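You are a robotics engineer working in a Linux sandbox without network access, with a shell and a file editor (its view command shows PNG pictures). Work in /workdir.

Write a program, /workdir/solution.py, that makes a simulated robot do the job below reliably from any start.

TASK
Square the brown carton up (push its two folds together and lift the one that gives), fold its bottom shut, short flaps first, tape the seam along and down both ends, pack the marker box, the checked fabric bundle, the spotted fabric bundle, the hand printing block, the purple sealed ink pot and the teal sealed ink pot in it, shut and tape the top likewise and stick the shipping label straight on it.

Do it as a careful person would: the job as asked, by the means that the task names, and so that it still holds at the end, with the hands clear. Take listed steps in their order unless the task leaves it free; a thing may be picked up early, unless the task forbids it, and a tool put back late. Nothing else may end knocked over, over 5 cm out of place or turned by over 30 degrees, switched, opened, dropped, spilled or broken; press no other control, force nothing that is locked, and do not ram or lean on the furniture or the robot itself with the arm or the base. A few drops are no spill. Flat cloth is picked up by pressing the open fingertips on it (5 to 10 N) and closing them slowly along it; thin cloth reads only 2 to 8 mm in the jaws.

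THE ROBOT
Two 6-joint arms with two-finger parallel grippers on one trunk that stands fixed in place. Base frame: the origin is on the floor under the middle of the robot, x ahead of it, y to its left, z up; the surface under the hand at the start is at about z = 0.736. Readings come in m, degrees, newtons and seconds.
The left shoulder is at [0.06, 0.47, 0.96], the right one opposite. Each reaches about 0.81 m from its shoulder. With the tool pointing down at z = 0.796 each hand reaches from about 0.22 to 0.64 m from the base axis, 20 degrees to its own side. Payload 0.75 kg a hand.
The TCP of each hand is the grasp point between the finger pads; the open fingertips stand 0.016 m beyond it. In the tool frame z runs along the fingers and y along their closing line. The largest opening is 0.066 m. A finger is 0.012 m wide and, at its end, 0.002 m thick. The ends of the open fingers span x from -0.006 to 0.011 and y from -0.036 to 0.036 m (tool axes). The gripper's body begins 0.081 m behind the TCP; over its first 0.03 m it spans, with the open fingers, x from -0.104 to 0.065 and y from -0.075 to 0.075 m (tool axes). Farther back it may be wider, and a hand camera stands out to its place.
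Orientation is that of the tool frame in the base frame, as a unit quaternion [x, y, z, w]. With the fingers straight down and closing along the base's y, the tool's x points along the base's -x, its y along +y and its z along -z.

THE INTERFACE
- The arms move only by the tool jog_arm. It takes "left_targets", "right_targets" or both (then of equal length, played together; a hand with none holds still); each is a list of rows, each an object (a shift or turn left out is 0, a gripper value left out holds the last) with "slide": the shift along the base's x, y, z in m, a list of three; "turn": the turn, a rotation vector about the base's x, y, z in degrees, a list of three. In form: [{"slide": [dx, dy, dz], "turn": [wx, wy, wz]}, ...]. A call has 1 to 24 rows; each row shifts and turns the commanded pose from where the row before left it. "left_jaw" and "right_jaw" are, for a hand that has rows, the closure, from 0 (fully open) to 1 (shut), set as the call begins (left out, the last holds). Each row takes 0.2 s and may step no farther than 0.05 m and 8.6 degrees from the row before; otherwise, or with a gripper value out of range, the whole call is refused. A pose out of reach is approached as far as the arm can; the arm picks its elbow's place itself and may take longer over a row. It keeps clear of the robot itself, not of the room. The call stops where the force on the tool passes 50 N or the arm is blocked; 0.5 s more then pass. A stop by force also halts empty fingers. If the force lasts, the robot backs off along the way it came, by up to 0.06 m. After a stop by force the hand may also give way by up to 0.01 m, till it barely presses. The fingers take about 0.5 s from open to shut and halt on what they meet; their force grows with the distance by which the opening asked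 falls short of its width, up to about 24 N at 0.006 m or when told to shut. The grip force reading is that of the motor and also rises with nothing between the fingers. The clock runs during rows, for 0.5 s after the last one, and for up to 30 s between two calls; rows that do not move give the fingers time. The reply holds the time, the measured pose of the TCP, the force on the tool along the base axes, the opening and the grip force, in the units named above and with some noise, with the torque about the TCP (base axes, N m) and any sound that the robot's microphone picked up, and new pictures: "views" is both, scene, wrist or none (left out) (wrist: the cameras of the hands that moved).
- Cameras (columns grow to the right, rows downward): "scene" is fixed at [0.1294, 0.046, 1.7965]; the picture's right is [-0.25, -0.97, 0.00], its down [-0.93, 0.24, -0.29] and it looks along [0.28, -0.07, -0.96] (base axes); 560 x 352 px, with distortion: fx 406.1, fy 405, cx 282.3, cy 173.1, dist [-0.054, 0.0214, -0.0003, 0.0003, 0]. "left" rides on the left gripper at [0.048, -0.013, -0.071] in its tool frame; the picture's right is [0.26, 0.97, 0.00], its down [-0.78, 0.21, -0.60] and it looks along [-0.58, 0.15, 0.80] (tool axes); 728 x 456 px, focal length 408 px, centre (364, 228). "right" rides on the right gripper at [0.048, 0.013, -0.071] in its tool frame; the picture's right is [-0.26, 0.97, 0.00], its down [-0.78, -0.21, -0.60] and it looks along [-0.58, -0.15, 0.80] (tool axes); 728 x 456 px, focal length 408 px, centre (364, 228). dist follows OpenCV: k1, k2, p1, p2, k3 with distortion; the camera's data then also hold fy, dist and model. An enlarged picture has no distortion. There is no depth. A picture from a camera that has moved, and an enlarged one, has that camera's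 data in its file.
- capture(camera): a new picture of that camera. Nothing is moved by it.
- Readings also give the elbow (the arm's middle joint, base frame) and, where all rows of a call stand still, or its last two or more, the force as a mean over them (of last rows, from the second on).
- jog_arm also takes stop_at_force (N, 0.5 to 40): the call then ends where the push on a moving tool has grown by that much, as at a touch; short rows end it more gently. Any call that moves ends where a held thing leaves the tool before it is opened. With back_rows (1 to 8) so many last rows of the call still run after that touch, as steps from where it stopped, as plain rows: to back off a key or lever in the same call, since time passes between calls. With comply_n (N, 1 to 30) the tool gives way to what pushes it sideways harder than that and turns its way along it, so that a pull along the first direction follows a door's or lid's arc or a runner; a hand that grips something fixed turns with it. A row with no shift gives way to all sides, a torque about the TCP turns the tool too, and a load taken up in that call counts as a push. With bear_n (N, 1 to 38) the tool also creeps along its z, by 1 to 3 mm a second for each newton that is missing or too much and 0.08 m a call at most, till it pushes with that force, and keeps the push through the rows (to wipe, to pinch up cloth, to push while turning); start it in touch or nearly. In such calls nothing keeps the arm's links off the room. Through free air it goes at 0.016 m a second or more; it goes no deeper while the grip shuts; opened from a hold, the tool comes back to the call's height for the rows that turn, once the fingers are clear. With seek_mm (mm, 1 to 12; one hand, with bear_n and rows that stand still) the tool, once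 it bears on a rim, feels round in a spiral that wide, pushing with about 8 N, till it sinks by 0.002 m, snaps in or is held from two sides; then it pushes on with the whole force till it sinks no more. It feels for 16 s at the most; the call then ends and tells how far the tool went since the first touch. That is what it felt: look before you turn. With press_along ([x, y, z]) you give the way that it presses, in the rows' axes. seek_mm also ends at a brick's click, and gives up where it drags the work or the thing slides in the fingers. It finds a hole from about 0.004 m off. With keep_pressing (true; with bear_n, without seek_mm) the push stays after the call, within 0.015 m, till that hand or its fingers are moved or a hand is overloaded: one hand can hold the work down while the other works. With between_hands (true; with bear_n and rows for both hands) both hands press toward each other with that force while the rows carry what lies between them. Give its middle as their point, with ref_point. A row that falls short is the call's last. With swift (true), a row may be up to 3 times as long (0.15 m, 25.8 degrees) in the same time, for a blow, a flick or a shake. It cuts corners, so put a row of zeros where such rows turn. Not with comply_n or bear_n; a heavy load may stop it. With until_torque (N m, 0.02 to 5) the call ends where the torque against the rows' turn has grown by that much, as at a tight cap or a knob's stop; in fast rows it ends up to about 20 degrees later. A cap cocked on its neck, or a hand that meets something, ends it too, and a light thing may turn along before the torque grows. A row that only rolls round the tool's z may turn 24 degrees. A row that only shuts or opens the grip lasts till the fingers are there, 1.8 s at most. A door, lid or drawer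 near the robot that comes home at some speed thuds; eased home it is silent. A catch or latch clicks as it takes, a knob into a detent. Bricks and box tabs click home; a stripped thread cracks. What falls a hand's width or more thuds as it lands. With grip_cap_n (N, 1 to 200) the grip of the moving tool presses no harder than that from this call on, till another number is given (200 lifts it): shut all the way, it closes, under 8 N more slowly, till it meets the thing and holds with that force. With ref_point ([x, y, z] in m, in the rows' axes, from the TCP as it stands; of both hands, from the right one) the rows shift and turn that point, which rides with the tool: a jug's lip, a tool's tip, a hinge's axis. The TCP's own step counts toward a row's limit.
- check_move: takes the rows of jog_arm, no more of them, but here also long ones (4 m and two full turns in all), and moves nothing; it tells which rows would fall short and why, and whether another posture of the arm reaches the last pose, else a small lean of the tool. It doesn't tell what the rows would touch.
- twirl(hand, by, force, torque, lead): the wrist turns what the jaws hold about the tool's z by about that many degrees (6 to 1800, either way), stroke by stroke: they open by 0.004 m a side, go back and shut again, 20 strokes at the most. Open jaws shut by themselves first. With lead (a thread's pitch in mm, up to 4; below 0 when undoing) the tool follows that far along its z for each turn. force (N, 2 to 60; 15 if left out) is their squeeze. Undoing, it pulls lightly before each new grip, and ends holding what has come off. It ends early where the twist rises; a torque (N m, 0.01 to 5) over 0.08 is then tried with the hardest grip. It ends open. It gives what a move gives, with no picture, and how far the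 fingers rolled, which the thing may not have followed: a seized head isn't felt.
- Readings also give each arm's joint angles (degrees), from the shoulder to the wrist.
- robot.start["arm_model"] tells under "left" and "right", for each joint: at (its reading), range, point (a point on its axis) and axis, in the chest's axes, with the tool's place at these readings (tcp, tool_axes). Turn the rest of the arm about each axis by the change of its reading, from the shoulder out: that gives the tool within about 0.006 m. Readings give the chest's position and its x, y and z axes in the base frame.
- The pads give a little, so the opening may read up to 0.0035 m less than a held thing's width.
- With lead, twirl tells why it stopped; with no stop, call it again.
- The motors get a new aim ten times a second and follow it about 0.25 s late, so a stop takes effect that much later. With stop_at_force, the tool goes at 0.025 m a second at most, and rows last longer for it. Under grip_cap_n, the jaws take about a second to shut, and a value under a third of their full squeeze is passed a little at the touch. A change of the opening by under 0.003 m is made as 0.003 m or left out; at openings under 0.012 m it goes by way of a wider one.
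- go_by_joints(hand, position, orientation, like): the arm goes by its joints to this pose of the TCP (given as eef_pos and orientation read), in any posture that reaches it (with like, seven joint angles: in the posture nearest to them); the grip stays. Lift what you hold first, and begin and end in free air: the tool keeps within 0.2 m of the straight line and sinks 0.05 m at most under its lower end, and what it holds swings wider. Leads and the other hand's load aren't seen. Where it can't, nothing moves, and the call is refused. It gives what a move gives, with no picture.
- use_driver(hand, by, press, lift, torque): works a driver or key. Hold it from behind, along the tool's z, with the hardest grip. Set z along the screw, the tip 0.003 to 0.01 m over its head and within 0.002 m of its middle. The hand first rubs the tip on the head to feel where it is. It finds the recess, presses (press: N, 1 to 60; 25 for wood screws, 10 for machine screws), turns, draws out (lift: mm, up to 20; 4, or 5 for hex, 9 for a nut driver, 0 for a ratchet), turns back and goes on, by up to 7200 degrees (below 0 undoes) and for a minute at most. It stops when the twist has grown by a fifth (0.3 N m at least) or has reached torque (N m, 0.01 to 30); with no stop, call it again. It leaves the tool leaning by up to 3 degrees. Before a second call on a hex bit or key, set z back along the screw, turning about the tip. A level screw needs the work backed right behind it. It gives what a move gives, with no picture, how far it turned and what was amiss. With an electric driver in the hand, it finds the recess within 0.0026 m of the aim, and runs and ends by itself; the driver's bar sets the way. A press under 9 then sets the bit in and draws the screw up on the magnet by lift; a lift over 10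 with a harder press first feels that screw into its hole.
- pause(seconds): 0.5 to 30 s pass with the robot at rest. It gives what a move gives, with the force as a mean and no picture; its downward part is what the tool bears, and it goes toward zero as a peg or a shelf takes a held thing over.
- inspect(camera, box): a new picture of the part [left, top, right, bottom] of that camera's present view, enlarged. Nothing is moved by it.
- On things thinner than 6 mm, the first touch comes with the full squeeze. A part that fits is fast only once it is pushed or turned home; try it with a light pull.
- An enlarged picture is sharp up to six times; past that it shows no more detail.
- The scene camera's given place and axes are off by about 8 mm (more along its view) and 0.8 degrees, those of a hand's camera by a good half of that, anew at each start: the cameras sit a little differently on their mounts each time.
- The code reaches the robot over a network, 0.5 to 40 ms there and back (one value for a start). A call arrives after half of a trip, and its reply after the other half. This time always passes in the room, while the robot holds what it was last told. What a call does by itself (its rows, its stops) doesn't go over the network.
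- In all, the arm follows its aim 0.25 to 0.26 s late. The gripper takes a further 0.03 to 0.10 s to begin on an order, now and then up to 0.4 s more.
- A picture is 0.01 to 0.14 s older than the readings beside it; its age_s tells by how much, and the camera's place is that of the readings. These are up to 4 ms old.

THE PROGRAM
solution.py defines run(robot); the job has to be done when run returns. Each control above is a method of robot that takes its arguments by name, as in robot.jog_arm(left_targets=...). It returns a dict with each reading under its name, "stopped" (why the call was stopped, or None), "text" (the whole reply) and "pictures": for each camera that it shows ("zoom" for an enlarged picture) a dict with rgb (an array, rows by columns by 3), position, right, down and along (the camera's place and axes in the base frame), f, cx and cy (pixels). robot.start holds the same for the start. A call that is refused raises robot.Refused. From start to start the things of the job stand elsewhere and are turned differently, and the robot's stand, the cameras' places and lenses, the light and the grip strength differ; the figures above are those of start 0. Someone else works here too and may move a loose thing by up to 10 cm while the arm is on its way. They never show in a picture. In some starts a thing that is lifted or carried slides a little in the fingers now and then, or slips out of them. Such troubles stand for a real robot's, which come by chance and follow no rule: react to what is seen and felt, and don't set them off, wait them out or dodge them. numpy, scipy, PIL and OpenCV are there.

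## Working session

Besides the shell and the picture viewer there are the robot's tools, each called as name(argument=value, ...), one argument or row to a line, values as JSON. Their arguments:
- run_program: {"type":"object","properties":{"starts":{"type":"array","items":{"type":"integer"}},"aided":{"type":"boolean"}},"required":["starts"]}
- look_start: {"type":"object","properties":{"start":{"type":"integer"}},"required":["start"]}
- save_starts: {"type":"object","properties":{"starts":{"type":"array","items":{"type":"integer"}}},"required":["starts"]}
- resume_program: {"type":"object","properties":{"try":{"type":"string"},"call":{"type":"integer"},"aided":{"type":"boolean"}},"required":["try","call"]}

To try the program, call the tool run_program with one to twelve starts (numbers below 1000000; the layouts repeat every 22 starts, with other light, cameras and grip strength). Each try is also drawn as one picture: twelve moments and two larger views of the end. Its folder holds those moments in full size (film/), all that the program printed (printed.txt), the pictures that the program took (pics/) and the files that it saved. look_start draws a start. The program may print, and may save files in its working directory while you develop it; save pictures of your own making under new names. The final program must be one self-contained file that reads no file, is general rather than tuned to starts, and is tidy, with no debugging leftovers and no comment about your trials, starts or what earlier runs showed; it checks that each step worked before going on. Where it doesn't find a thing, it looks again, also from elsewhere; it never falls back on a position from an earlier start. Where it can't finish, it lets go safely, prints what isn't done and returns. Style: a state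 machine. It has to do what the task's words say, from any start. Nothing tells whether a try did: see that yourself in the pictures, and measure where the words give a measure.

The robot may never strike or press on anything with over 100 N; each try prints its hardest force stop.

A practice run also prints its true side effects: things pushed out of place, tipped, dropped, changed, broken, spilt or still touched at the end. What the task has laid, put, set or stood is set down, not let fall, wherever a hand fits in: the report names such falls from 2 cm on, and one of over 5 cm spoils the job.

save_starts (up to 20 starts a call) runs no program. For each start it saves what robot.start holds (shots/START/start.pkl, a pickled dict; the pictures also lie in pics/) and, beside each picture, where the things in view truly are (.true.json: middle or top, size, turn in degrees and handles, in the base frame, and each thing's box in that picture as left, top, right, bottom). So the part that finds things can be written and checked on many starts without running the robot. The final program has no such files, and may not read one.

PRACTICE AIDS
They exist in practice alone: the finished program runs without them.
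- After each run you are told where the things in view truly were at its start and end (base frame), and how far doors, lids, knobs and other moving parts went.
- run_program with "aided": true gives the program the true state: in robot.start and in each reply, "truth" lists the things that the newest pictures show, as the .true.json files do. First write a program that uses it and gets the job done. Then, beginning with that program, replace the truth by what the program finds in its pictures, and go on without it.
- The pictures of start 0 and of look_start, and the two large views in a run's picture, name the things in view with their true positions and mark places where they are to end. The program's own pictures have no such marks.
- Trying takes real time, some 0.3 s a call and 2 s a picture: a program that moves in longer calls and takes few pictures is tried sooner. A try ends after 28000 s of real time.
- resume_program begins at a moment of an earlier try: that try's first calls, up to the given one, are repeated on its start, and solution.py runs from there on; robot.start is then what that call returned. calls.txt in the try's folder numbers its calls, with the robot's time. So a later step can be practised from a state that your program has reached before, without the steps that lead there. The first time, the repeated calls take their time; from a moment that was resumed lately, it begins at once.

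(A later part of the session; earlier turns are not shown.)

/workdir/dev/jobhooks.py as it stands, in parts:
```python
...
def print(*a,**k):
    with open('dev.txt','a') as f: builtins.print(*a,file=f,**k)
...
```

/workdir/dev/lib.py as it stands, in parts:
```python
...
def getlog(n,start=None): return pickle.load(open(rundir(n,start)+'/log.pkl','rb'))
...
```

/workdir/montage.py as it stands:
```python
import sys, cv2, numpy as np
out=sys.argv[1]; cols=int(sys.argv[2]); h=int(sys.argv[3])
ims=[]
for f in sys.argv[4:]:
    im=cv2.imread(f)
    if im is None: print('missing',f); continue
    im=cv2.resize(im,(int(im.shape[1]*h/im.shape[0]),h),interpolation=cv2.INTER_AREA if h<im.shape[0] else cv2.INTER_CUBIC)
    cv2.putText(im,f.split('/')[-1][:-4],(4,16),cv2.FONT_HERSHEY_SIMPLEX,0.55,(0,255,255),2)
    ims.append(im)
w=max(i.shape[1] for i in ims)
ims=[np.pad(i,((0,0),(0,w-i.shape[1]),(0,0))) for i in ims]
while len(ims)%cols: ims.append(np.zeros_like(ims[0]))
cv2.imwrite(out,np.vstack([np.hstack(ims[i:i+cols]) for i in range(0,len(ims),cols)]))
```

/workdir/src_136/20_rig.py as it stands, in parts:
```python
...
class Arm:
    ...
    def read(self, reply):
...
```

```bash
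cd /workdir && sed -n '30,50p;135,168p' runs/136_start41/dev.txt | cut -c1-200; echo; sed -n '25,82p' runs/136_start52/dev.txt | cut -c1-200; ls runs/136_start41 runs/136_start52; cat tmp/v1.py; cat dev/jobhooks.py
```

```text
    tape g scene [6. 7.] 0 hand [-0.  8.] -1 sh 0.77
   red 0.33
== 214 tape_near_end t=310 k=0.67
   gun err [-3. -3. -5.] 88
   near end rips 2 snaps 0 calls 8 [  -1. -132.   -8.]
== 229 tape_seam t=331 k=0.67
   near half rips 6 snaps 0 calls 14 [-2. 14. 11.]
      lid l lag [-3. -1. -1.]
   far half rips 5 snaps 0 calls 15 [ -2. 130.   7.]
== 270 tape_far_end t=378 k=0.67
   far end rips 2 snaps 0 calls 6 [  0. 135. -41.]
       
== 281 put_gun_back t=395 k=0.67
286 STOPPED stopped in row 4 (right hand): the held thing left the tool; the commanded pose is now the measured 
286 NOTE heard: thud
put_gun_back: stopped in row 4 (right hand): the held thing left the tool; the commanded pose is now the measured one
== 286 review_flaps t=410 k=0.67
== 295 check_tape t=421 k=0.67
      card 0.99 table 0.005   296  seen [ 0.395 -0.032] 58 th 90/None err [-3. -6. -2.] 0.1 t90 
      contrast 0.15 0.42
      contrast 0.93 0.94
== 631 fold_back1 t=908 k=0.55
      card 0.86 table 0.009   635  seen [ 0.412 -0.036] 50 th 90/90 err [-1. -9.  0.] -0.9 t90 
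      lid l lag [-4. -4.  3.]
      card 0.61 table 0.009   647  seen [ 0.411 -0.035] 50 th 90/90 err [-2. -7.  1.] -0.9 t90 
      site off 13 -2
       
== 648 take_gun1 t=935 k=0.63
    tape g scene [11. -1.] 0 hand [ 4. -2.] 0 sh 0.62
662 STOPPED stopped in row 6 (right hand): the force on the tool passed its limit at 50 N (the readings are from
   red 0.46
take_gun: stopped in row 6 (right hand): the force on the tool passed its limit at 50 N (the readings are from after the stop); the commanded pose is now the measured one
== 662 review_flaps1 t=952 k=0.63
663 STOPPED stopped in row 4 (right hand): the force on the tool passed its limit at 50 N (the readings are from
review_flaps: stopped in row 4 (right hand): the force on the tool passed its limit at 50 N (the readings are from after the stop); the commanded pose is now the measured one
== 663 review_flaps2 t=953 k=0.63
664 STOPPED stopped in row 4 (right hand): the force on the tool passed its limit at 50 N (the readings are from
review_flaps: stopped in row 4 (right hand): the force on the tool passed its limit at 50 N (the readings are from after the stop); the commanded pose is now the measured one
== 664 review_flaps3 t=954 k=0.63
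665 STOPPED stopped in row 3 (right hand): the force on the tool passed its limit at 50 N (the readings are from
review_flaps: stopped in row 3 (right hand): the force on the tool passed its limit at 50 N (the readings are from after the stop); the commanded pose is now the measured one
== 665 review_flaps4 t=955 k=0.63
666 STOPPED stopped in row 3 (right hand): the force on the tool passed its limit at 50 N (the readings are from
review_flaps: stopped in row 3 (right hand): the force on the tool passed its limit at 50 N (the readings are from after the stop); the commanded pose is now the measured one
== 666 give_up t=956 k=0.63
667 STOPPED stopped in row 3 (right hand): the force on the tool passed its limit at 50 N (the readings are from
give_up: stopped in row 3 (right hand): the force on the tool passed its limit at 50 N (the readings are from after the stop); the commanded pose is now the measured one
== 667 give_up1 t=957 k=0.63
668 STOPPED stopped in row 3 (right hand): the force on the tool passed its limit at 50 N (the readings are from
give_up: stopped in row 3 (right hand): the force on the tool passed its limit at 50 N (the readings are from after the stop); the commanded pose is now the measured one
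== 668 give_up2 t=958 k=0.63
669 STOPPED stopped in row 4 (right hand): the force on the tool passed its limit at 50 N (the readings are from
give_up: stopped in row 4 (right hand): the force on the tool passed its limit at 50 N (the readings are from after the stop); the commanded pose is now the measured one
       
Not done: fold and tape its top; stick the label on

      lid l lag [-4. -4.  2.]
      card 0.79 table 0.004   218  seen [ 0.412 -0.052] 49 th 90/90 err [ 1. -2.  1.] -1.2 t90 ft5
      site off 5 -3
       ft5
== 219 take_gun t=320 k=0.67
    tape g scene [-3. -1.] 1 hand [-10.  -1.] 0 sh 0.78
   red 0.28
== 257 tape_near_end t=365 k=0.67
   gun err [-1.  4.  6.] 88
   near end rips 2 snaps 0 calls 7 [  -0. -127.   -9.]
== 271 tape_seam t=385 k=0.67
   near half rips 7 snaps 0 calls 20 [-3. 14.  7.]
      lid l lag [-1. -1. -0.]
   far half rips 5 snaps 0 calls 13 [ -5. 129.   4.]
== 316 tape_far_end t=437 k=0.67
   far end rips 3 snaps 0 calls 8 [ -1. 135. -41.]
       
== 329 put_gun_back t=456 k=0.67
== 345 check_tape t=487 k=0.67
      card 0.56 table 0.004   346  seen [ 0.412 -0.046] 50 th 90/None err [ 2. -3.  1.] -0.1 t90 
      contrast 0.02 0.27
check_tape: the tape does not cover the seam
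== 346 review_flaps t=487 k=0.67
== 348 check_tape1 t=489 k=0.67
      card 0.56 table 0.004   349  seen [ 0.412 -0.047] 50 th 90/None err [ 2. -3.  1.] -0.1 t90 
      contrast 0.02 0.24
check_tape: the tape does not cover the seam
== 349 review_flaps1 t=489 k=0.67
      card 0.55 table 0.004   352  seen [ 0.412 -0.047] 50 th 90/None err [ 1. -3.  1.] -0.2 t90 
      site off 3 -1
== 352 steady_lid t=490 k=0.67
      lid l lag [ 1. -1.  2.]
== 355 take_gun1 t=499 k=0.67
    tape g scene [-95.  15.] 35 hand [-88.  58.] -20 sh 0.38
   red 0.07
take_gun: the tape gun is not held by its handle
== 366 review_flaps2 t=513 k=0.67
      card 0.54 table 0.005   379  seen [ 0.412 -0.047] 49 th 90/None err [-1. -3.  1.] -1.3 t90 
      site off 3 -2
== 379 steady_lid1 t=537 k=0.67
      lid l lag [ 1. -1.  2.]
== 382 take_gun2 t=546 k=0.67
    tape g scene [-123.   21.] 31 hand [-83. -96.] 1 sh 0.00
   red 0.0
take_gun: the tape gun has been moved
== 390 review_flaps3 t=554 k=0.67
      card 0.54 table 0.005   403  seen [ 0.414 -0.045] 50 th 90/None err [ 1. -3.  1.] 0.1 t90 
      site off 5 -0
== 403 steady_lid2 t=578 k=0.67
      lid l lag [-0. -2.  2.]
== 406 take_gun3 t=586 k=0.67
    tape g scene [-115.  -55.] 2 hand [-56. -82.] -17 sh 0.00
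   red 0.0
take_gun: the tape gun has been moved
== 412 give_up t=594 k=0.67
       
Not done: fold and tape its bottom; turn it over; pack the marker box; pack the checked fabric bundle; pack the spotted fabric bundle; pack the hand printing block; pack the purple ink pot; pack the t
end 425
runs/136_start41:
calls.txt
dev.txt
film
film.png
log.pkl
pics
printed.txt
s198_fold_back.png
s281_tape_far_end.png
s363_let_go.png
s648_fold_back1.png
s670_give_up2.png
solution.py
state_brace.pkl
state_carry_over.pkl
state_carry_over1.pkl
state_check_tape.pkl
state_crease_walls.pkl
state_end.pkl
state_fold_back.pkl
state_fold_back1.pkl
state_fold_front.pkl
state_fold_front1.pkl
state_fold_left.pkl
state_fold_left1.pkl
state_fold_right.pkl
state_fold_right1.pkl
state_get_ready.pkl
state_give_up.pkl
state_give_up1.pkl
state_give_up2.pkl
state_lay_over.pkl
state_let_go.pkl
state_line_up.pkl
state_next_good.pkl
state_next_good1.pkl
state_next_good2.pkl
state_next_good3.pkl
state_next_good4.pkl
state_next_good5.pkl
state_put_gun_back.pkl
state_review_flaps.pkl
state_review_flaps1.pkl
state_review_flaps2.pkl
state_review_flaps3.pkl
state_review_flaps4.pkl
state_review_good.pkl
state_see_which_way_up.pkl
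state_square_up.pkl
state_stand_up.pkl
state_stand_up1.pkl
state_stow_good.pkl
state_stow_good1.pkl
state_stow_good2.pkl
state_stow_good3.pkl
state_stow_good4.pkl
state_stow_good5.pkl
state_take_good.pkl
state_take_good1.pkl
state_take_good2.pkl
state_take_good3.pkl
state_take_good4.pkl
state_take_good5.pkl
state_take_good6.pkl
state_take_gun.pkl
state_take_gun1.pkl
state_take_stock.pkl
state_tape_far_end.pkl
state_tape_near_end.pkl
state_tape_seam.pkl
state_turn_straight.pkl
views.pkl

runs/136_start52:
calls.txt
dev.txt
film
film.png
log.pkl
pics
printed.txt
s219_fold_back.png
s329_tape_far_end.png
s425_give_up.png
solution.py
state_carry_over.pkl
state_check_tape.pkl
state_check_tape1.pkl
state_crease_walls.pkl
state_end.pkl
state_fold_back.pkl
state_fold_front.pkl
state_fold_left.pkl
state_fold_right.pkl
state_get_ready.pkl
state_give_up.pkl
state_line_up.pkl
state_put_gun_back.pkl
state_review_flaps.pkl
state_review_flaps1.pkl
state_review_flaps2.pkl
state_review_flaps3.pkl
state_square_up.pkl
state_stand_up.pkl
state_steady_lid.pkl
state_steady_lid1.pkl
state_steady_lid2.pkl
state_take_gun.pkl
state_take_gun1.pkl
state_take_gun2.pkl
state_take_gun3.pkl
state_take_stock.pkl
state_tape_far_end.pkl
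state_tape_near_end.pkl
state_tape_seam.pkl
views.pkl
exec(open('/workdir/dev/cv.py').read())
fs=[]
for x in sys.argv[3:]:
    run,st,n=map(int,x.split('_')); V=pickle.load(open(f'/workdir/runs/{run}_start{st}/views.pkl','rb')); n=min(k for k in V if k>=n)
    cv2.imwrite(f'/workdir/tmp/v_{st}_{n}.png',getview(run,st,n).rgb[:,:,::-1]); fs.append(f'/workdir/tmp/v_{st}_{n}.png')
import os; os.system(f'python3 /workdir/montage.py /workdir/tmp/m.png {sys.argv[1]} {sys.argv[2]} '+' '.join(fs))


import pickle, glob, traceback
np.set_printoptions(precision=4,suppress=True,linewidth=200)
LOG=[]; RESUME=None; STOP=None; SNAPS=(); BASE=[0]
import builtins
def print(*a,**k):
    with open('dev.txt','a') as f: builtins.print(*a,file=f,**k)
def N(): return BASE[0]+len(LOG)
_call=Rig.call
def _logged(self,control,**kw):
    try: r=_call(self,control,**kw)
    except Trouble:
        LOG.append(dict(n=N()+1,name=control,kw=kw,r={},pics={})); raise
    LOG.append(dict(n=N()+1,name=control,kw=kw,goal={a.name:a.goal_q for a in self.arms},q={a.name:a.q for a in self.arms},push={a.name:a.push for a in self.arms},
        r={k:v for k,v in r.items() if k!='pictures'},pics={k:{a:b for a,b in v.items() if a!='rgb'} for k,v in (r.get('pictures') or {}).items()}))
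    if r.get('stopped'): print(N(),'STOPPED',r['stopped'][:100])
    for line in r.get('text','').split('\n'):
        if ('heard' in line and 'rip' not in line and 'snap' not in line) or 'short' in line: print(N(),'NOTE',line[:170])
    return r
Rig.call=_logged
VIEWS={}
_view=Rig.view_of
def _viewed(self,picture,arm=None):
    v=_view(self,picture,arm)
    if picture is not self.scene_picture and v.tint is not None:
        VIEWS[N()]=dict(pic={k:x for k,x in picture.items() if k!='rgb'},png=cv2.imencode('.png',v.rgb)[1],pose=tuple(v.pose),tint=v.tint,cam=arm.name if arm else 'zoom')
    return v
Rig.view_of=_viewed
LASTFIT=[None]; _fit=fit
def fit(*a,**k): LASTFIT[0]=_fit(*a,**k); return LASTFIT[0]
_sc=tape_contrast
def tape_contrast(*a):
    c=_sc(*a); print(f'      contrast {c.min():.2f} {np.median(c):.2f}'); return c
def truths():
    for e in LOG[::-1]:
        if e['r'].get('truth'): return e['r']['truth']
    return []
def truth(name):
    for e in LOG[::-1]:
        for t in e['r'].get('truth') or []:
            if t['name']==name: return t
def wall():
    w=[x['now'] if 'back' not in x['name'] else 180-x['now'] for x in truths() if x['name'].endswith('wall')]; return w[0] if w else None
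def flapstate(): return ' '.join(f"{x['name'].split()[2][0]}{x['name'].split()[3][0]}{x['now']:.0f}" for x in truths() if 'flap' in x['name'] and abs(x['now'])>2.5 and abs(x['now']-90)>0.7)
def cstat(job,tag=''):
    t=truth('brown carton'); c=job.carton
    if not t: return
    mine=min((c.pose.at(*(s*(HALF_WIDE*heading(c.corner-90)+X*BOARD/2)+UP*(c.rim-WALL/2))) for s in (1,-1)),key=lambda p:norm(p-t['centre']))
    print(f"   {N()} {tag} seen {c.pose.p[:2].round(3)} {bearing(c.pose.R[:,1])-90:.0f} th {c.corner:.0f}/{wall() and round(wall())} err {np.round((mine-t['centre'])*1000)} {wrap(bearing(c.pose.R[:,1])-t['yaw'],180):.1f} t{t['tilt']} {flapstate()}")
def show(job,tag,*arms):
    for a in arms or job.rig.arms:
        print(f'   {N()} {tag} {a.name[0]}',a.q.round(),'e',np.round((a.pose.p-a.goal.p)*1000,1),'F',np.round(job.rig.reply[a.name+'_ft_force']),'op',round(a.opening*1000,1))
def snap(job,name,centre=None,radius=0.24):
    v=job.rig.overlook(np.asarray(job.carton.middle if centre is None else centre,float),radius); cv2.imwrite(f's{N():03d}_{name}.png',v.rgb[:,:,::-1]); return v
def wsnap(job,name,arm):
    v=job.rig.look(arm); cv2.imwrite(f's{N():03d}_{name}.png',v.rgb[:,:,::-1]); return v
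def lab(job,tag,arm=None):
    if arm: wsnap(job,'lw_'+tag,arm)
    B=job.label_place if job.right.goal.p[1]>-0.25 or tag=='done' else job.label.pose
    snap(job,'l_'+tag,B.p,0.12); t=truth('shipping label')
    if t: print('  ',N(),tag,np.round(B.local(t['centre'])*1000),round(wrap(t['yaw']+90-B.yaw,180)),t['tilt'],np.round((np.array(t['foot_top_z'])-B.p[2])*1000),'op',job.right.opening,'e',np.round((job.right.pose.p-job.right.goal.p)@B.R*1000))
def drawn(v,pieces,col=(0,255,255)):
    im=v.rgb.copy(); cv2.drawContours(im,cv2.findContours(outline(v,pieces),1,2)[0],-1,col,1); return im
class _P(pickle.Pickler):
    def persistent_id(s,o):
        if o is ROBOT: return 'ROBOT'
        if isinstance(o,type) and globals().get(o.__name__) is o and o is not Counter: return o.__name__
class _U(pickle.Unpickler):
    def persistent_load(s,n): return globals()[n]
class DevJob(Job):
    def step(self,state):
        name=state.__name__; self.count=getattr(self,'count',Counter()); key=f'{name}{self.count[name] or ""}'
        with open(f'state_{key}.pkl','wb') as f: _P(f).dump((N(),name,self.__dict__))
        self.count[name]+=1
        print(f'== {N()} {key} t={self.rig.reply["clock"]:.0f} k={self.crease_strength:.2f}')
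        if STOP and (key in STOP.split() or 'review' in key and 'REVIEW' in STOP): return None
        after=super().step(state)
        if SNAPS=='all' or name in SNAPS or after is None:
            if self.carton: snap(self,key); print('      ',flapstate())
        return after
    def see_carton(self,*a,**k):
        try: return super().see_carton(*a,**k)
        finally: cstat(self)
    def see_lying_carton(self,*a,**k):
        try: return super().see_lying_carton(*a,**k)
        finally: cstat(self)
    def see_flat_carton(self,*a,**k):
        try: return super().see_flat_carton(*a,**k)
        finally: cstat(self)
    def check_carton(self,view,pieces):
        region=outline(view,pieces); print(f'      card {share(view,CARD,region):.2f} table {share(view,("table",),region):.3f}',end=''); super().check_carton(view,pieces)
    def take_gun(self):
        try: return super().take_gun()
        finally:
            d=VIEWS[max(VIEWS)]
            if d['cam']=='right': print('   red',round(View(dict(d['pic'],rgb=cv2.imdecode(d['png'],1)),None,d['tint']).painted('red').mean(),2))
    def see_gun_in_hand(self):
        super().see_gun_in_hand(); t=truth('red tape gun')
        if t: print('   gun err',np.round((self.right.pose.then(self.gun_in_hand).local(t['centre'])-(-0.1415,0.0505,-0.002))*1000),t['tilt'])
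    def confirm(self,thing,v,*a):
        p=thing.refine([v],thing.pose)
        ts=[t for t in truths() if t['name'][-7:]==thing.name[-7:]]; t=min(ts,key=lambda t:norm(t['centre']-p.p),default=None); off=vec(-0.1415,0.0505,0)*(thing.name=='tape gun')
        if t: print('   ',thing.name[:6],'scene',((thing.pose.local(t['centre'])-off)*1000).round()[:2],round(wrap(thing.pose.yaw-t['yaw'],90)),'hand',((p.local(t['centre'])-off)*1000).round()[:2],round(wrap(p.yaw-t['yaw'],90)),f'sh {share(v,thing.colours,outline(v,thing.at(p))):.2f}')
        super().confirm(thing,v,*a)
    def confirm_carton(self,*a):
        try: super().confirm_carton(*a)
        finally: print('    cc',(LASTFIT[0]*(1000,1000,1)).round(1))
    def see_label_in_hand(self):
        try: return super().see_label_in_hand()
        finally: print('    lh',(LASTFIT[0]*(1000,1000,1)).round(1))
    def check_label(self):
        try: return super().check_label()
        finally: lab(self,'done')
    def stow_good(self):
        after=super().stow_good(); self.rig.overlook(self.carton.middle,0.2)
        print('    in:',*[f"{t['name'][:4]} {(self.carton.pose.local(t['centre'])*1000).round()} {t.get('tilt')}" for t in truths() if 'carton' not in t['name'] and np.abs(self.carton.pose.local(t['centre'])).max()<0.12],flapstate())
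        return after
    def lay_tape(self,*a):
        n=N(); s=self.rig.sounds['snap']
        try: super().lay_tape(*a)
        finally: print(f'   {a[0]} rips {self.rips[a[0]]} snaps {self.rig.sounds["snap"]-s} calls {N()-n}',(self.carton.lid.local(self.right.pose.at(*self.gun_in_hand.p))*1000).round())
    def stands_at(self,site,*a):
        print(f'      site off {norm(level(self.carton.pose.p-site.p))*1000:.0f} {self.carton.pose.yaw-site.yaw:.0f}'); return super().stands_at(site,*a)
    def press_lid(self,arm):
        try: super().press_lid(arm)
        finally: print(f'      lid {arm.name[0]} lag',(arm.lag()*1000).round())
    def feel_table(self,poses):
        t=self.table; super().feel_table(poses); print(f"   table seen {t:.4f} felt {self.left.table:.4f} {self.right.table:.4f} edge {self.edge.p[0]:.3f} {self.edge.yaw:.0f}")
def run(robot):
    global ROBOT,RESUME
    ROBOT=robot
    try:
        if RESUME:
            if isinstance(RESUME,list):
                def off(r):
                    d=_U(open(f'/workdir/runs/{r[0]}/state_{r[1]}.pkl','rb')).load()[2]['rig'].reply
                    return sum(norm(np.subtract(d[k],robot.start[k])) for k in ('left_eef_pos','right_eef_pos'))+0.0005*abs(d['clock']-robot.start['clock'])
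                RESUME=min(RESUME,key=off); print(RESUME)
            job=DevJob.__new__(DevJob)
            BASE[0],name,d=_U(open(f'/workdir/runs/{RESUME[0]}/state_{RESUME[1]}.pkl','rb')).load(); d.setdefault('levered',name in ('carry_over','fold_front','fold_back')); d['gun'].pieces=tape_gun().pieces; job.__dict__.update(d)
            if 'patch' in globals(): patch(job)
            state=getattr(job,RESUME[2] if len(RESUME)>2 else name)
            while state: state=job.step(state)
        else: job=DevJob(robot); job.run()
        with open('state_end.pkl','wb') as f: _P(f).dump((N(),'end',job.__dict__))
        print('end',N())
    except Exception: print(traceback.format_exc()[-900:])
    finally: pickle.dump(LOG,open('log.pkl','wb')); pickle.dump(VIEWS,open('views.pkl','wb'))
```

View /workdir/runs/136_start41/film.png

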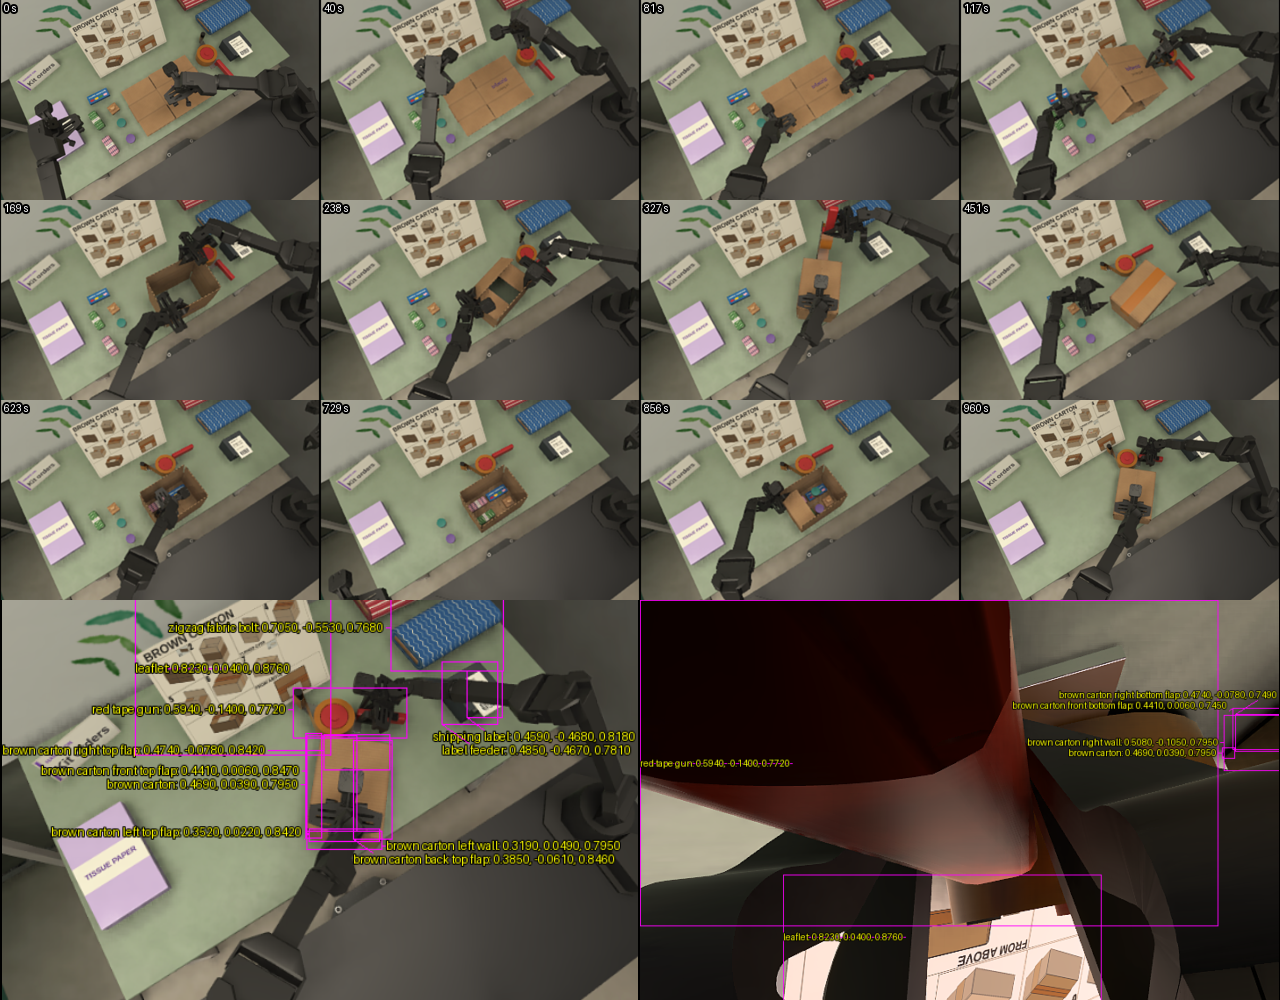

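```bash
cd /workdir && cat dev/tr.py; python3 dev/tr.py 136 41 take_gun1 24 r | cut -c1-220; python3 tmp/v1.py 2 400 136_41_648 136_41_651 136_41_655 136_41_660
```

```text
exec(open('/workdir/dev/lib.py').read())
class U(pickle.Unpickler):
    def persistent_load(s,n): return globals().get(n)
def state(run,st,key):
    n,name,d=U(open(f'{rundir(run,st)}/state_{key}.pkl','rb')).load(); j=Job.__new__(Job); j.__dict__.update(d); j.n=n; return j
def trace(run,st,key,count,hands='lr',skip=0,frame=None):
    j=state(run,st,key); S=frame or j.carton.pose; L=[e for e in getlog(run,st) if j.n+skip<e['n']<=j.n+skip+count]
    for e in L:
        if 'q' not in e or e['name'] in('inspect','capture'): continue
        s=f"{e['n']}"
        for n,side in (('left',1),('right',-1)):
            if n[0] not in hands: continue
            P,G=tool_pose(side,e['q'][n]),tool_pose(side,e['goal'][n]); i=lambda v:' '.join(str(int(round(x))) for x in v)
            s+=f" | {n[0]} tip {i(S.local(P.at(*TIP))*1000)} e {i((P.at(*TIP)-G.at(*TIP))@S.R*1000)} rot {i(turn_of(P.R@G.R.T)@S.R)} push {i(e['push'][n]@S.R)} F {i(-np.array(e['r'][n+'_ft_force'])@S.R)} op {e['r'][n+'_opening']*1000:.1f}"
        print(s,e['r'].get('heard') or '')
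if __name__=='__main__' and len(sys.argv)>1:
    a=sys.argv; trace(int(a[1]),int(a[2]),a[3],int(a[4]),*(a[5:6] or ['lr']),*map(int,a[6:7]))
651 | r tip 86 -257 246 e 0 4 0 rot 0 0 0 push 0 0 0 F 15 -8 1 op 45.0 
652 | r tip 47 -237 55 e 3 0 0 rot 0 0 0 push 0 0 0 F -1 0 -4 op 45.0 
653 | r tip 42 -238 52 e -1 -1 -2 rot 0 0 0 push 0 0 0 F -17 9 7 op 45.0 
654 | r tip 42 -237 55 e -1 0 0 rot 0 0 0 push 0 0 0 F -16 11 7 op 45.0 
655 | r tip 45 -237 57 e 2 -1 2 rot 0 0 0 push 0 0 0 F 15 -10 -3 op 45.0 
657 | r tip 46 -238 33 e 3 -1 6 rot -1 -1 0 push 0 0 0 F 0 1 -4 op 45.0 
658 | r tip 45 -237 8 e 2 0 4 rot 0 0 0 push 0 0 0 F 7 -3 -6 op 45.0 
659 | r tip 47 -236 9 e 3 1 4 rot 0 -1 0 push 0 0 0 F -1 2 -3 op 22.8 
660 | r tip 39 -233 41 e -5 4 -14 rot 0 1 1 push 0 0 0 F -12 5 13 op 22.5 
662 | r tip 64 -249 83 e -35 21 -236 rot 11 21 1 push 0 0 0 F -3 2 2 op 22.5 
663 | r tip 49 -245 53 e 88 -4 -230 rot -6 18 38 push 0 0 0 F 13 -9 2 op 22.5 
664 | r tip 40 -242 37 e 81 -3 -233 rot -3 18 35 push 0 0 0 F 12 -8 2 op 22.5 
665 | r tip 29 -239 17 e 70 0 -244 rot -2 19 33 push 0 0 0 F 11 -7 2 op 22.5 
666 | r tip 22 -234 9 e 63 5 -239 rot -1 19 31 push 0 0 0 F 12 -7 -1 op 22.2 
667 | r tip 16 -232 8 e 57 5 -230 rot -1 19 28 push 0 0 0 F 13 -7 -2 op 22.2 
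668 | r tip 10 -229 8 e 51 6 -222 rot 0 18 25 push 0 0 0 F 12 -7 -3 op 22.2 
669 | r tip 3 -228 8 e 44 4 -213 rot 0 18 21 push 0 0 0 F 12 -7 -3 op 21.9 
```

View /workdir/tmp/m.png

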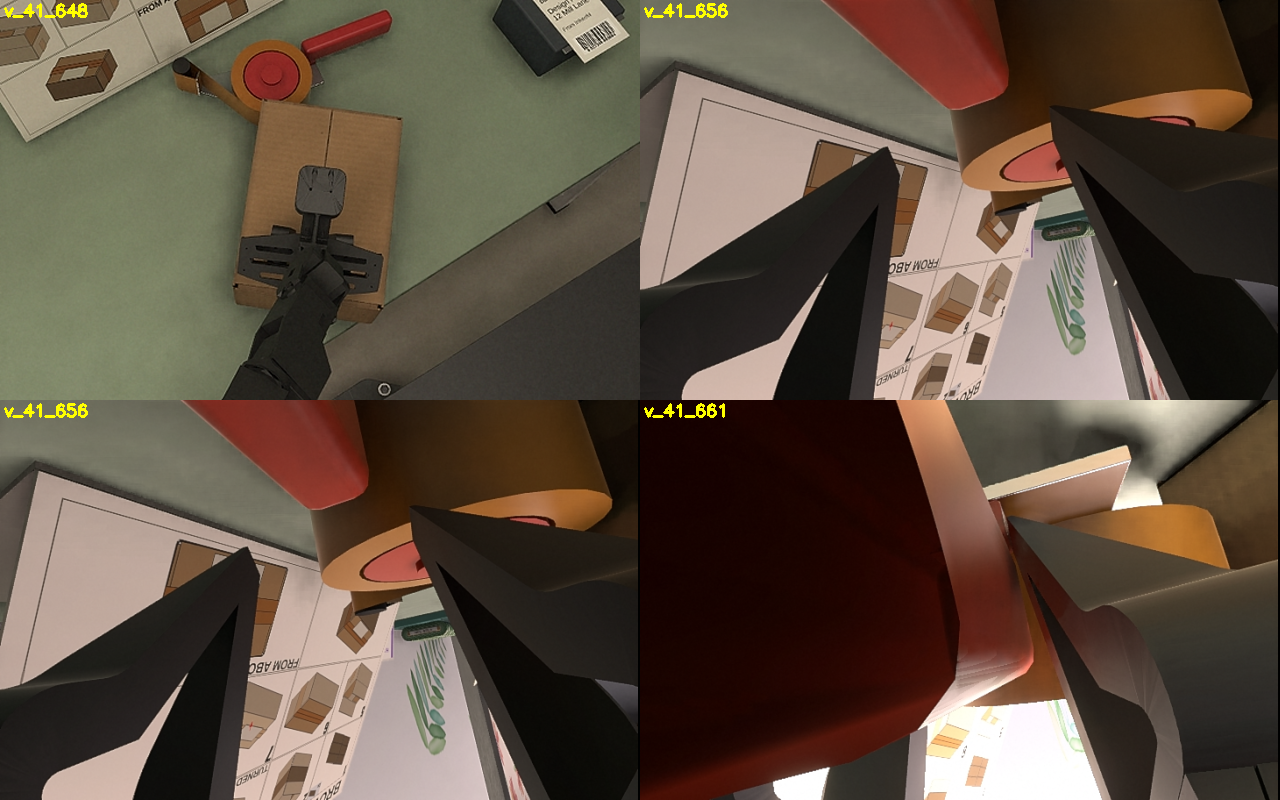

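```bash
cd /workdir && cat > tmp/q.py <<'E'
exec(open('/workdir/dev/cv.py').read())
L=getlog(136,41); last=None
for e in L:
    for t in e['r'].get('truth') or []:
        if t['name']=='red tape gun' and e['n']>270:
            s=(np.round(t['centre'],3).tolist(),t['yaw'],t['tilt'],t['foot_top_z'])
            if s!=last: print(e['n'],s)
            last=s
        if t['name']=='leaflet' and e['n']<3: print(t)
for e in L[657:664]: print(e['n'],e['name'],e['r'].get('text','')[:900].replace('\n',' | '))
E
python3 tmp/q.py | cut -c1-900; python3 montage.py tmp/m.png 2 450 runs/136_start41/s363_let_go.png runs/136_start41/s670_give_up2.png
```

```text
271 ([0.239, 0.088, 1.06], -38.0, 90, [0.913, 1.206])
272 ([0.231, 0.096, 1.04], -39.0, 90, [0.898, 1.182])
273 ([0.232, 0.096, 1.038], -38.0, 90, [0.898, 1.178])
274 ([0.239, 0.092, 1.035], -39.0, 89, [0.895, 1.175])
275 ([0.239, 0.091, 1.023], -38.0, 89, [0.883, 1.163])
276 ([0.239, 0.09, 1.019], -38.0, 90, [0.878, 1.159])
277 ([0.239, 0.091, 1.012], -38.0, 90, [0.872, 1.152])
278 ([0.269, 0.068, 1.032], -39.0, 90, [0.872, 1.192])
279 ([0.287, 0.056, 1.106], -39.0, 89, [0.94, 1.272])
280 ([0.365, -0.008, 1.176], -41.0, 89, [1.011, 1.34])
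282 ([0.365, -0.008, 1.175], -41.0, 89, [1.011, 1.34])
283 ([0.364, -0.008, 1.175], -41.0, 89, [1.011, 1.34])
284 ([0.537, -0.209, 1.231], -46.0, 83, [1.153, 1.308])
285 ([0.538, -0.291, 1.156], -2.0, 45, [1.019, 1.293])
286 ([0.593, -0.116, 0.772], 89.0, 0, [0.743, 0.801])
353 ([0.594, -0.118, 0.772], 89.0, 0, [0.743, 0.801])
652 ([0.609, -0.113, 0.772], 82.0, 0, [0.743, 0.801])
659 ([0.615, -0.113, 0.772], 75.0, 0, [0.743, 0.802])
660 ([0.608, -0.117, 0.805], 75.0, 1, [0.773, 0.836])
662 ([0.634, -0.108, 0.846], 76.0, 6, [0.805, 0.887])
663 ([0.624, -0.116, 0.816], 73.0, 2, [0.784, 0.848])
664 ([0.62, -0.121, 0.8], 69.0, 2, [0.767, 0.833])
665 ([0.612, -0.127, 0.781], 66.0, 1, [0.748, 0.813])
666 ([0.605, -0.129, 0.773], 63.0, 0, [0.743, 0.802])
667 ([0.602, -0.132, 0.772], 60.0, 0, [0.743, 0.802])
668 ([0.598, -0.135, 0.772], 56.0, 0, [0.743, 0.802])
669 ([0.594, -0.14, 0.772], 52.0, 0, [0.743, 0.802])
658 jog_arm clock: 947.1 | left_eef_pos: [0.3745, 0.0082, 0.8651] | left_orientation: [0.362, 0.884, -0.071, 0.289] | left_ft_force: [0.2, 1.7, 11.7] | left_ft_torque: [-0.27, -0.15, -0.11] | left_opening: 0.0366 | left_grip_force: 0.4 | left_joint angles: [60.6, 29.8, 0.0, 92.8, -29.5, 28.6, 38.4] | left_elbow: [0.1589, 0.295, 1.1909] | right_eef_pos: [0.6265, -0.1562, 0.7702] | right_orientation: [-0.511, 0.77, 0.209, 0.32] | right_ft_force: [-6.9, -4.0, 5.6] | right_ft_torque: [-0.04, 0.22, 0.29] | right_opening: 0.045 | right_grip_force: 0.5 | right_joint angles: [19.8, 58.3, 0.0, 62.9, 55.3, 38.9, -86.0] | right_elbow: [0.33, -0.373, 1.0671] | right joints allow a turn about the tool's z of: [260.0, -90.0] | chest position: [-0.0001, -0.0, 0.9598] | chest axes: [[1.0, 0.0, 0.0001], [0.0, 1.0, 0.0001], [-0.0001, -0.0001, 1.0]]
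659 jog_arm clock: 948.4 | left_eef_pos: [0.3745, 0.0082, 0.8651] | left_orientation: [0.362, 0.884, -0.071, 0.289] | left_ft_force: [0.8, 2.2, 10.8] | left_mean force: [0.7, 1.57, 11.45] | left_ft_torque: [-0.29, -0.18, -0.16] | left_opening: 0.0366 | left_grip_force: 0.1 | left_joint angles: [60.6, 29.8, 0.0, 92.8, -29.5, 28.6, 38.4] | left_elbow: [0.1589, 0.295, 1.1909] | right_eef_pos: [0.6271, -0.1548, 0.7706] | right_orientation: [-0.511, 0.769, 0.209, 0.323] | right_ft_force: [2.4, -0.5, 3.1] | right_mean force: [0.74, -0.25, 3.24] | right_ft_torque: [0.1, 0.21, 0.39] | right_opening: 0.0228 | right_grip_force: 31.9 | right_joint angles: [20.0, 58.3, 0.0, 62.9, 55.7, 38.5, -86.4] | right_elbow: [0.329, -0.3721, 1.0672] | right joints allow a turn about the tool's z of: [260.0, -90.0] | chest position: [-0.0001, -0.0, 0.9598] | chest axes: [[1.0, 0.0, 0.0001], [0.0, 1.0, 0.0001], [
660 jog_arm clock: 950.1 | left_eef_pos: [0.3745, 0.0082, 0.865] | left_orientation: [0.362, 0.884, -0.071, 0.289] | left_ft_force: [0.3, 2.7, 11.7] | left_ft_torque: [-0.26, -0.17, -0.16] | left_opening: 0.0366 | left_grip_force: 0.0 | left_joint angles: [60.6, 29.8, 0.0, 92.8, -29.5, 28.6, 38.4] | left_elbow: [0.1589, 0.295, 1.1909] | right_eef_pos: [0.6192, -0.1578, 0.8037] | right_orientation: [-0.513, 0.774, 0.211, 0.305] | right_ft_force: [11.6, 5.5, -12.8] | right_ft_torque: [-0.17, -0.21, -0.24] | right_opening: 0.0225 | right_grip_force: 32.2 | right_joint angles: [19.9, 53.5, 0.0, 64.9, 50.8, 41.7, -80.5] | right_elbow: [0.3199, -0.376, 1.0908] | right joints allow a turn about the tool's z of: [250.0, -90.0] | chest position: [0.0, 0.0001, 0.9598] | chest axes: [[1.0, 0.0, 0.0], [0.0, 1.0, 0.0], [0.0, 0.0, 1.0]]
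661 capture taken
662 jog_arm clock: 951.9 | left_eef_pos: [0.3744, 0.008, 0.8654] | left_orientation: [0.362, 0.883, -0.071, 0.289] | left_ft_force: [-3.4, 5.8, 2.8] | left_ft_torque: [-0.23, -0.1, -0.14] | left_opening: 0.0366 | left_grip_force: 0.1 | left_joint angles: [60.6, 29.8, 0.0, 92.7, -29.4, 28.7, 38.3] | left_elbow: [0.1589, 0.295, 1.1909] | right_eef_pos: [0.6454, -0.1494, 0.8457] | right_orientation: [-0.525, 0.749, 0.195, 0.353] | right_ft_force: [3.3, 1.4, -1.9] | right_ft_torque: [-0.11, -0.02, -0.11] | right_opening: 0.0225 | right_grip_force: 32.1 | right_joint angles: [19.9, 53.1, 0.0, 58.9, 50.3, 41.9, -81.1] | right_elbow: [0.3189, -0.376, 1.0929] | right joints allow a turn about the tool's z of: [250.0, -90.0] | chest position: [-0.0001, 0.0001, 0.9598] | chest axes: [[1.0, 0.0, 0.0001], [0.0, 1.0, -0.0001], [-0.0001, 0.0001, 1.0]] | stops so far: 1, the hardest at 50 N | stopped i
663 jog_arm clock: 953.1 | left_eef_pos: [0.3744, 0.008, 0.8655] | left_orientation: [0.362, 0.884, -0.07, 0.288] | left_ft_force: [-3.2, 6.8, 1.8] | left_ft_torque: [-0.24, -0.1, -0.15] | left_opening: 0.0366 | left_grip_force: 0.7 | left_joint angles: [60.6, 29.8, 0.0, 92.7, -29.4, 28.8, 38.3] | left_elbow: [0.1589, 0.295, 1.1909] | right_eef_pos: [0.6337, -0.1578, 0.8162] | right_orientation: [-0.502, 0.777, 0.194, 0.326] | right_ft_force: [-15.0, -3.9, -1.5] | right_ft_torque: [-0.39, -0.26, -0.13] | right_opening: 0.0225 | right_grip_force: 32.2 | right_joint angles: [20.1, 53.2, 0.0, 63.2, 49.4, 39.5, -78.4] | right_elbow: [0.3191, -0.375, 1.092] | right joints allow a turn about the tool's z of: [250.0, -90.0] | chest position: [0.0, 0.0001, 0.9598] | chest axes: [[1.0, 0.0, 0.0], [0.0, 1.0, 0.0], [0.0, 0.0, 1.0]] | stops so far: 2, the hardest at 50 N | stopped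 in row 4 (right ha
664 jog_arm clock: 954.2 | left_eef_pos: [0.3744, 0.008, 0.8655] | left_orientation: [0.362, 0.884, -0.07, 0.288] | left_ft_force: [-3.4, 6.1, 2.4] | left_ft_torque: [-0.24, -0.06, -0.12] | left_opening: 0.0366 | left_grip_force: 1.3 | left_joint angles: [60.6, 29.8, 0.0, 92.6, -29.3, 28.8, 38.3] | left_elbow: [0.1589, 0.295, 1.1909] | right_eef_pos: [0.6266, -0.1628, 0.7997] | right_orientation: [-0.477, 0.801, 0.191, 0.308] | right_ft_force: [-13.5, -4.0, -1.5] | right_ft_torque: [-0.34, -0.17, -0.11] | right_opening: 0.0225 | right_grip_force: 31.9 | right_joint angles: [20.4, 53.2, 0.0, 65.7, 48.3, 37.5, -74.5] | right_elbow: [0.3191, -0.3739, 1.0921] | right joints allow a turn about the tool's z of: [250.0, -100.0] | chest position: [0.0, 0.0001, 0.9598] | chest axes: [[1.0, 0.0, 0.0], [0.0, 1.0, 0.0], [0.0, 0.0, 1.0]] | stops so far: 3, the hardest at 50 N | stopped in row 4 (righ
```

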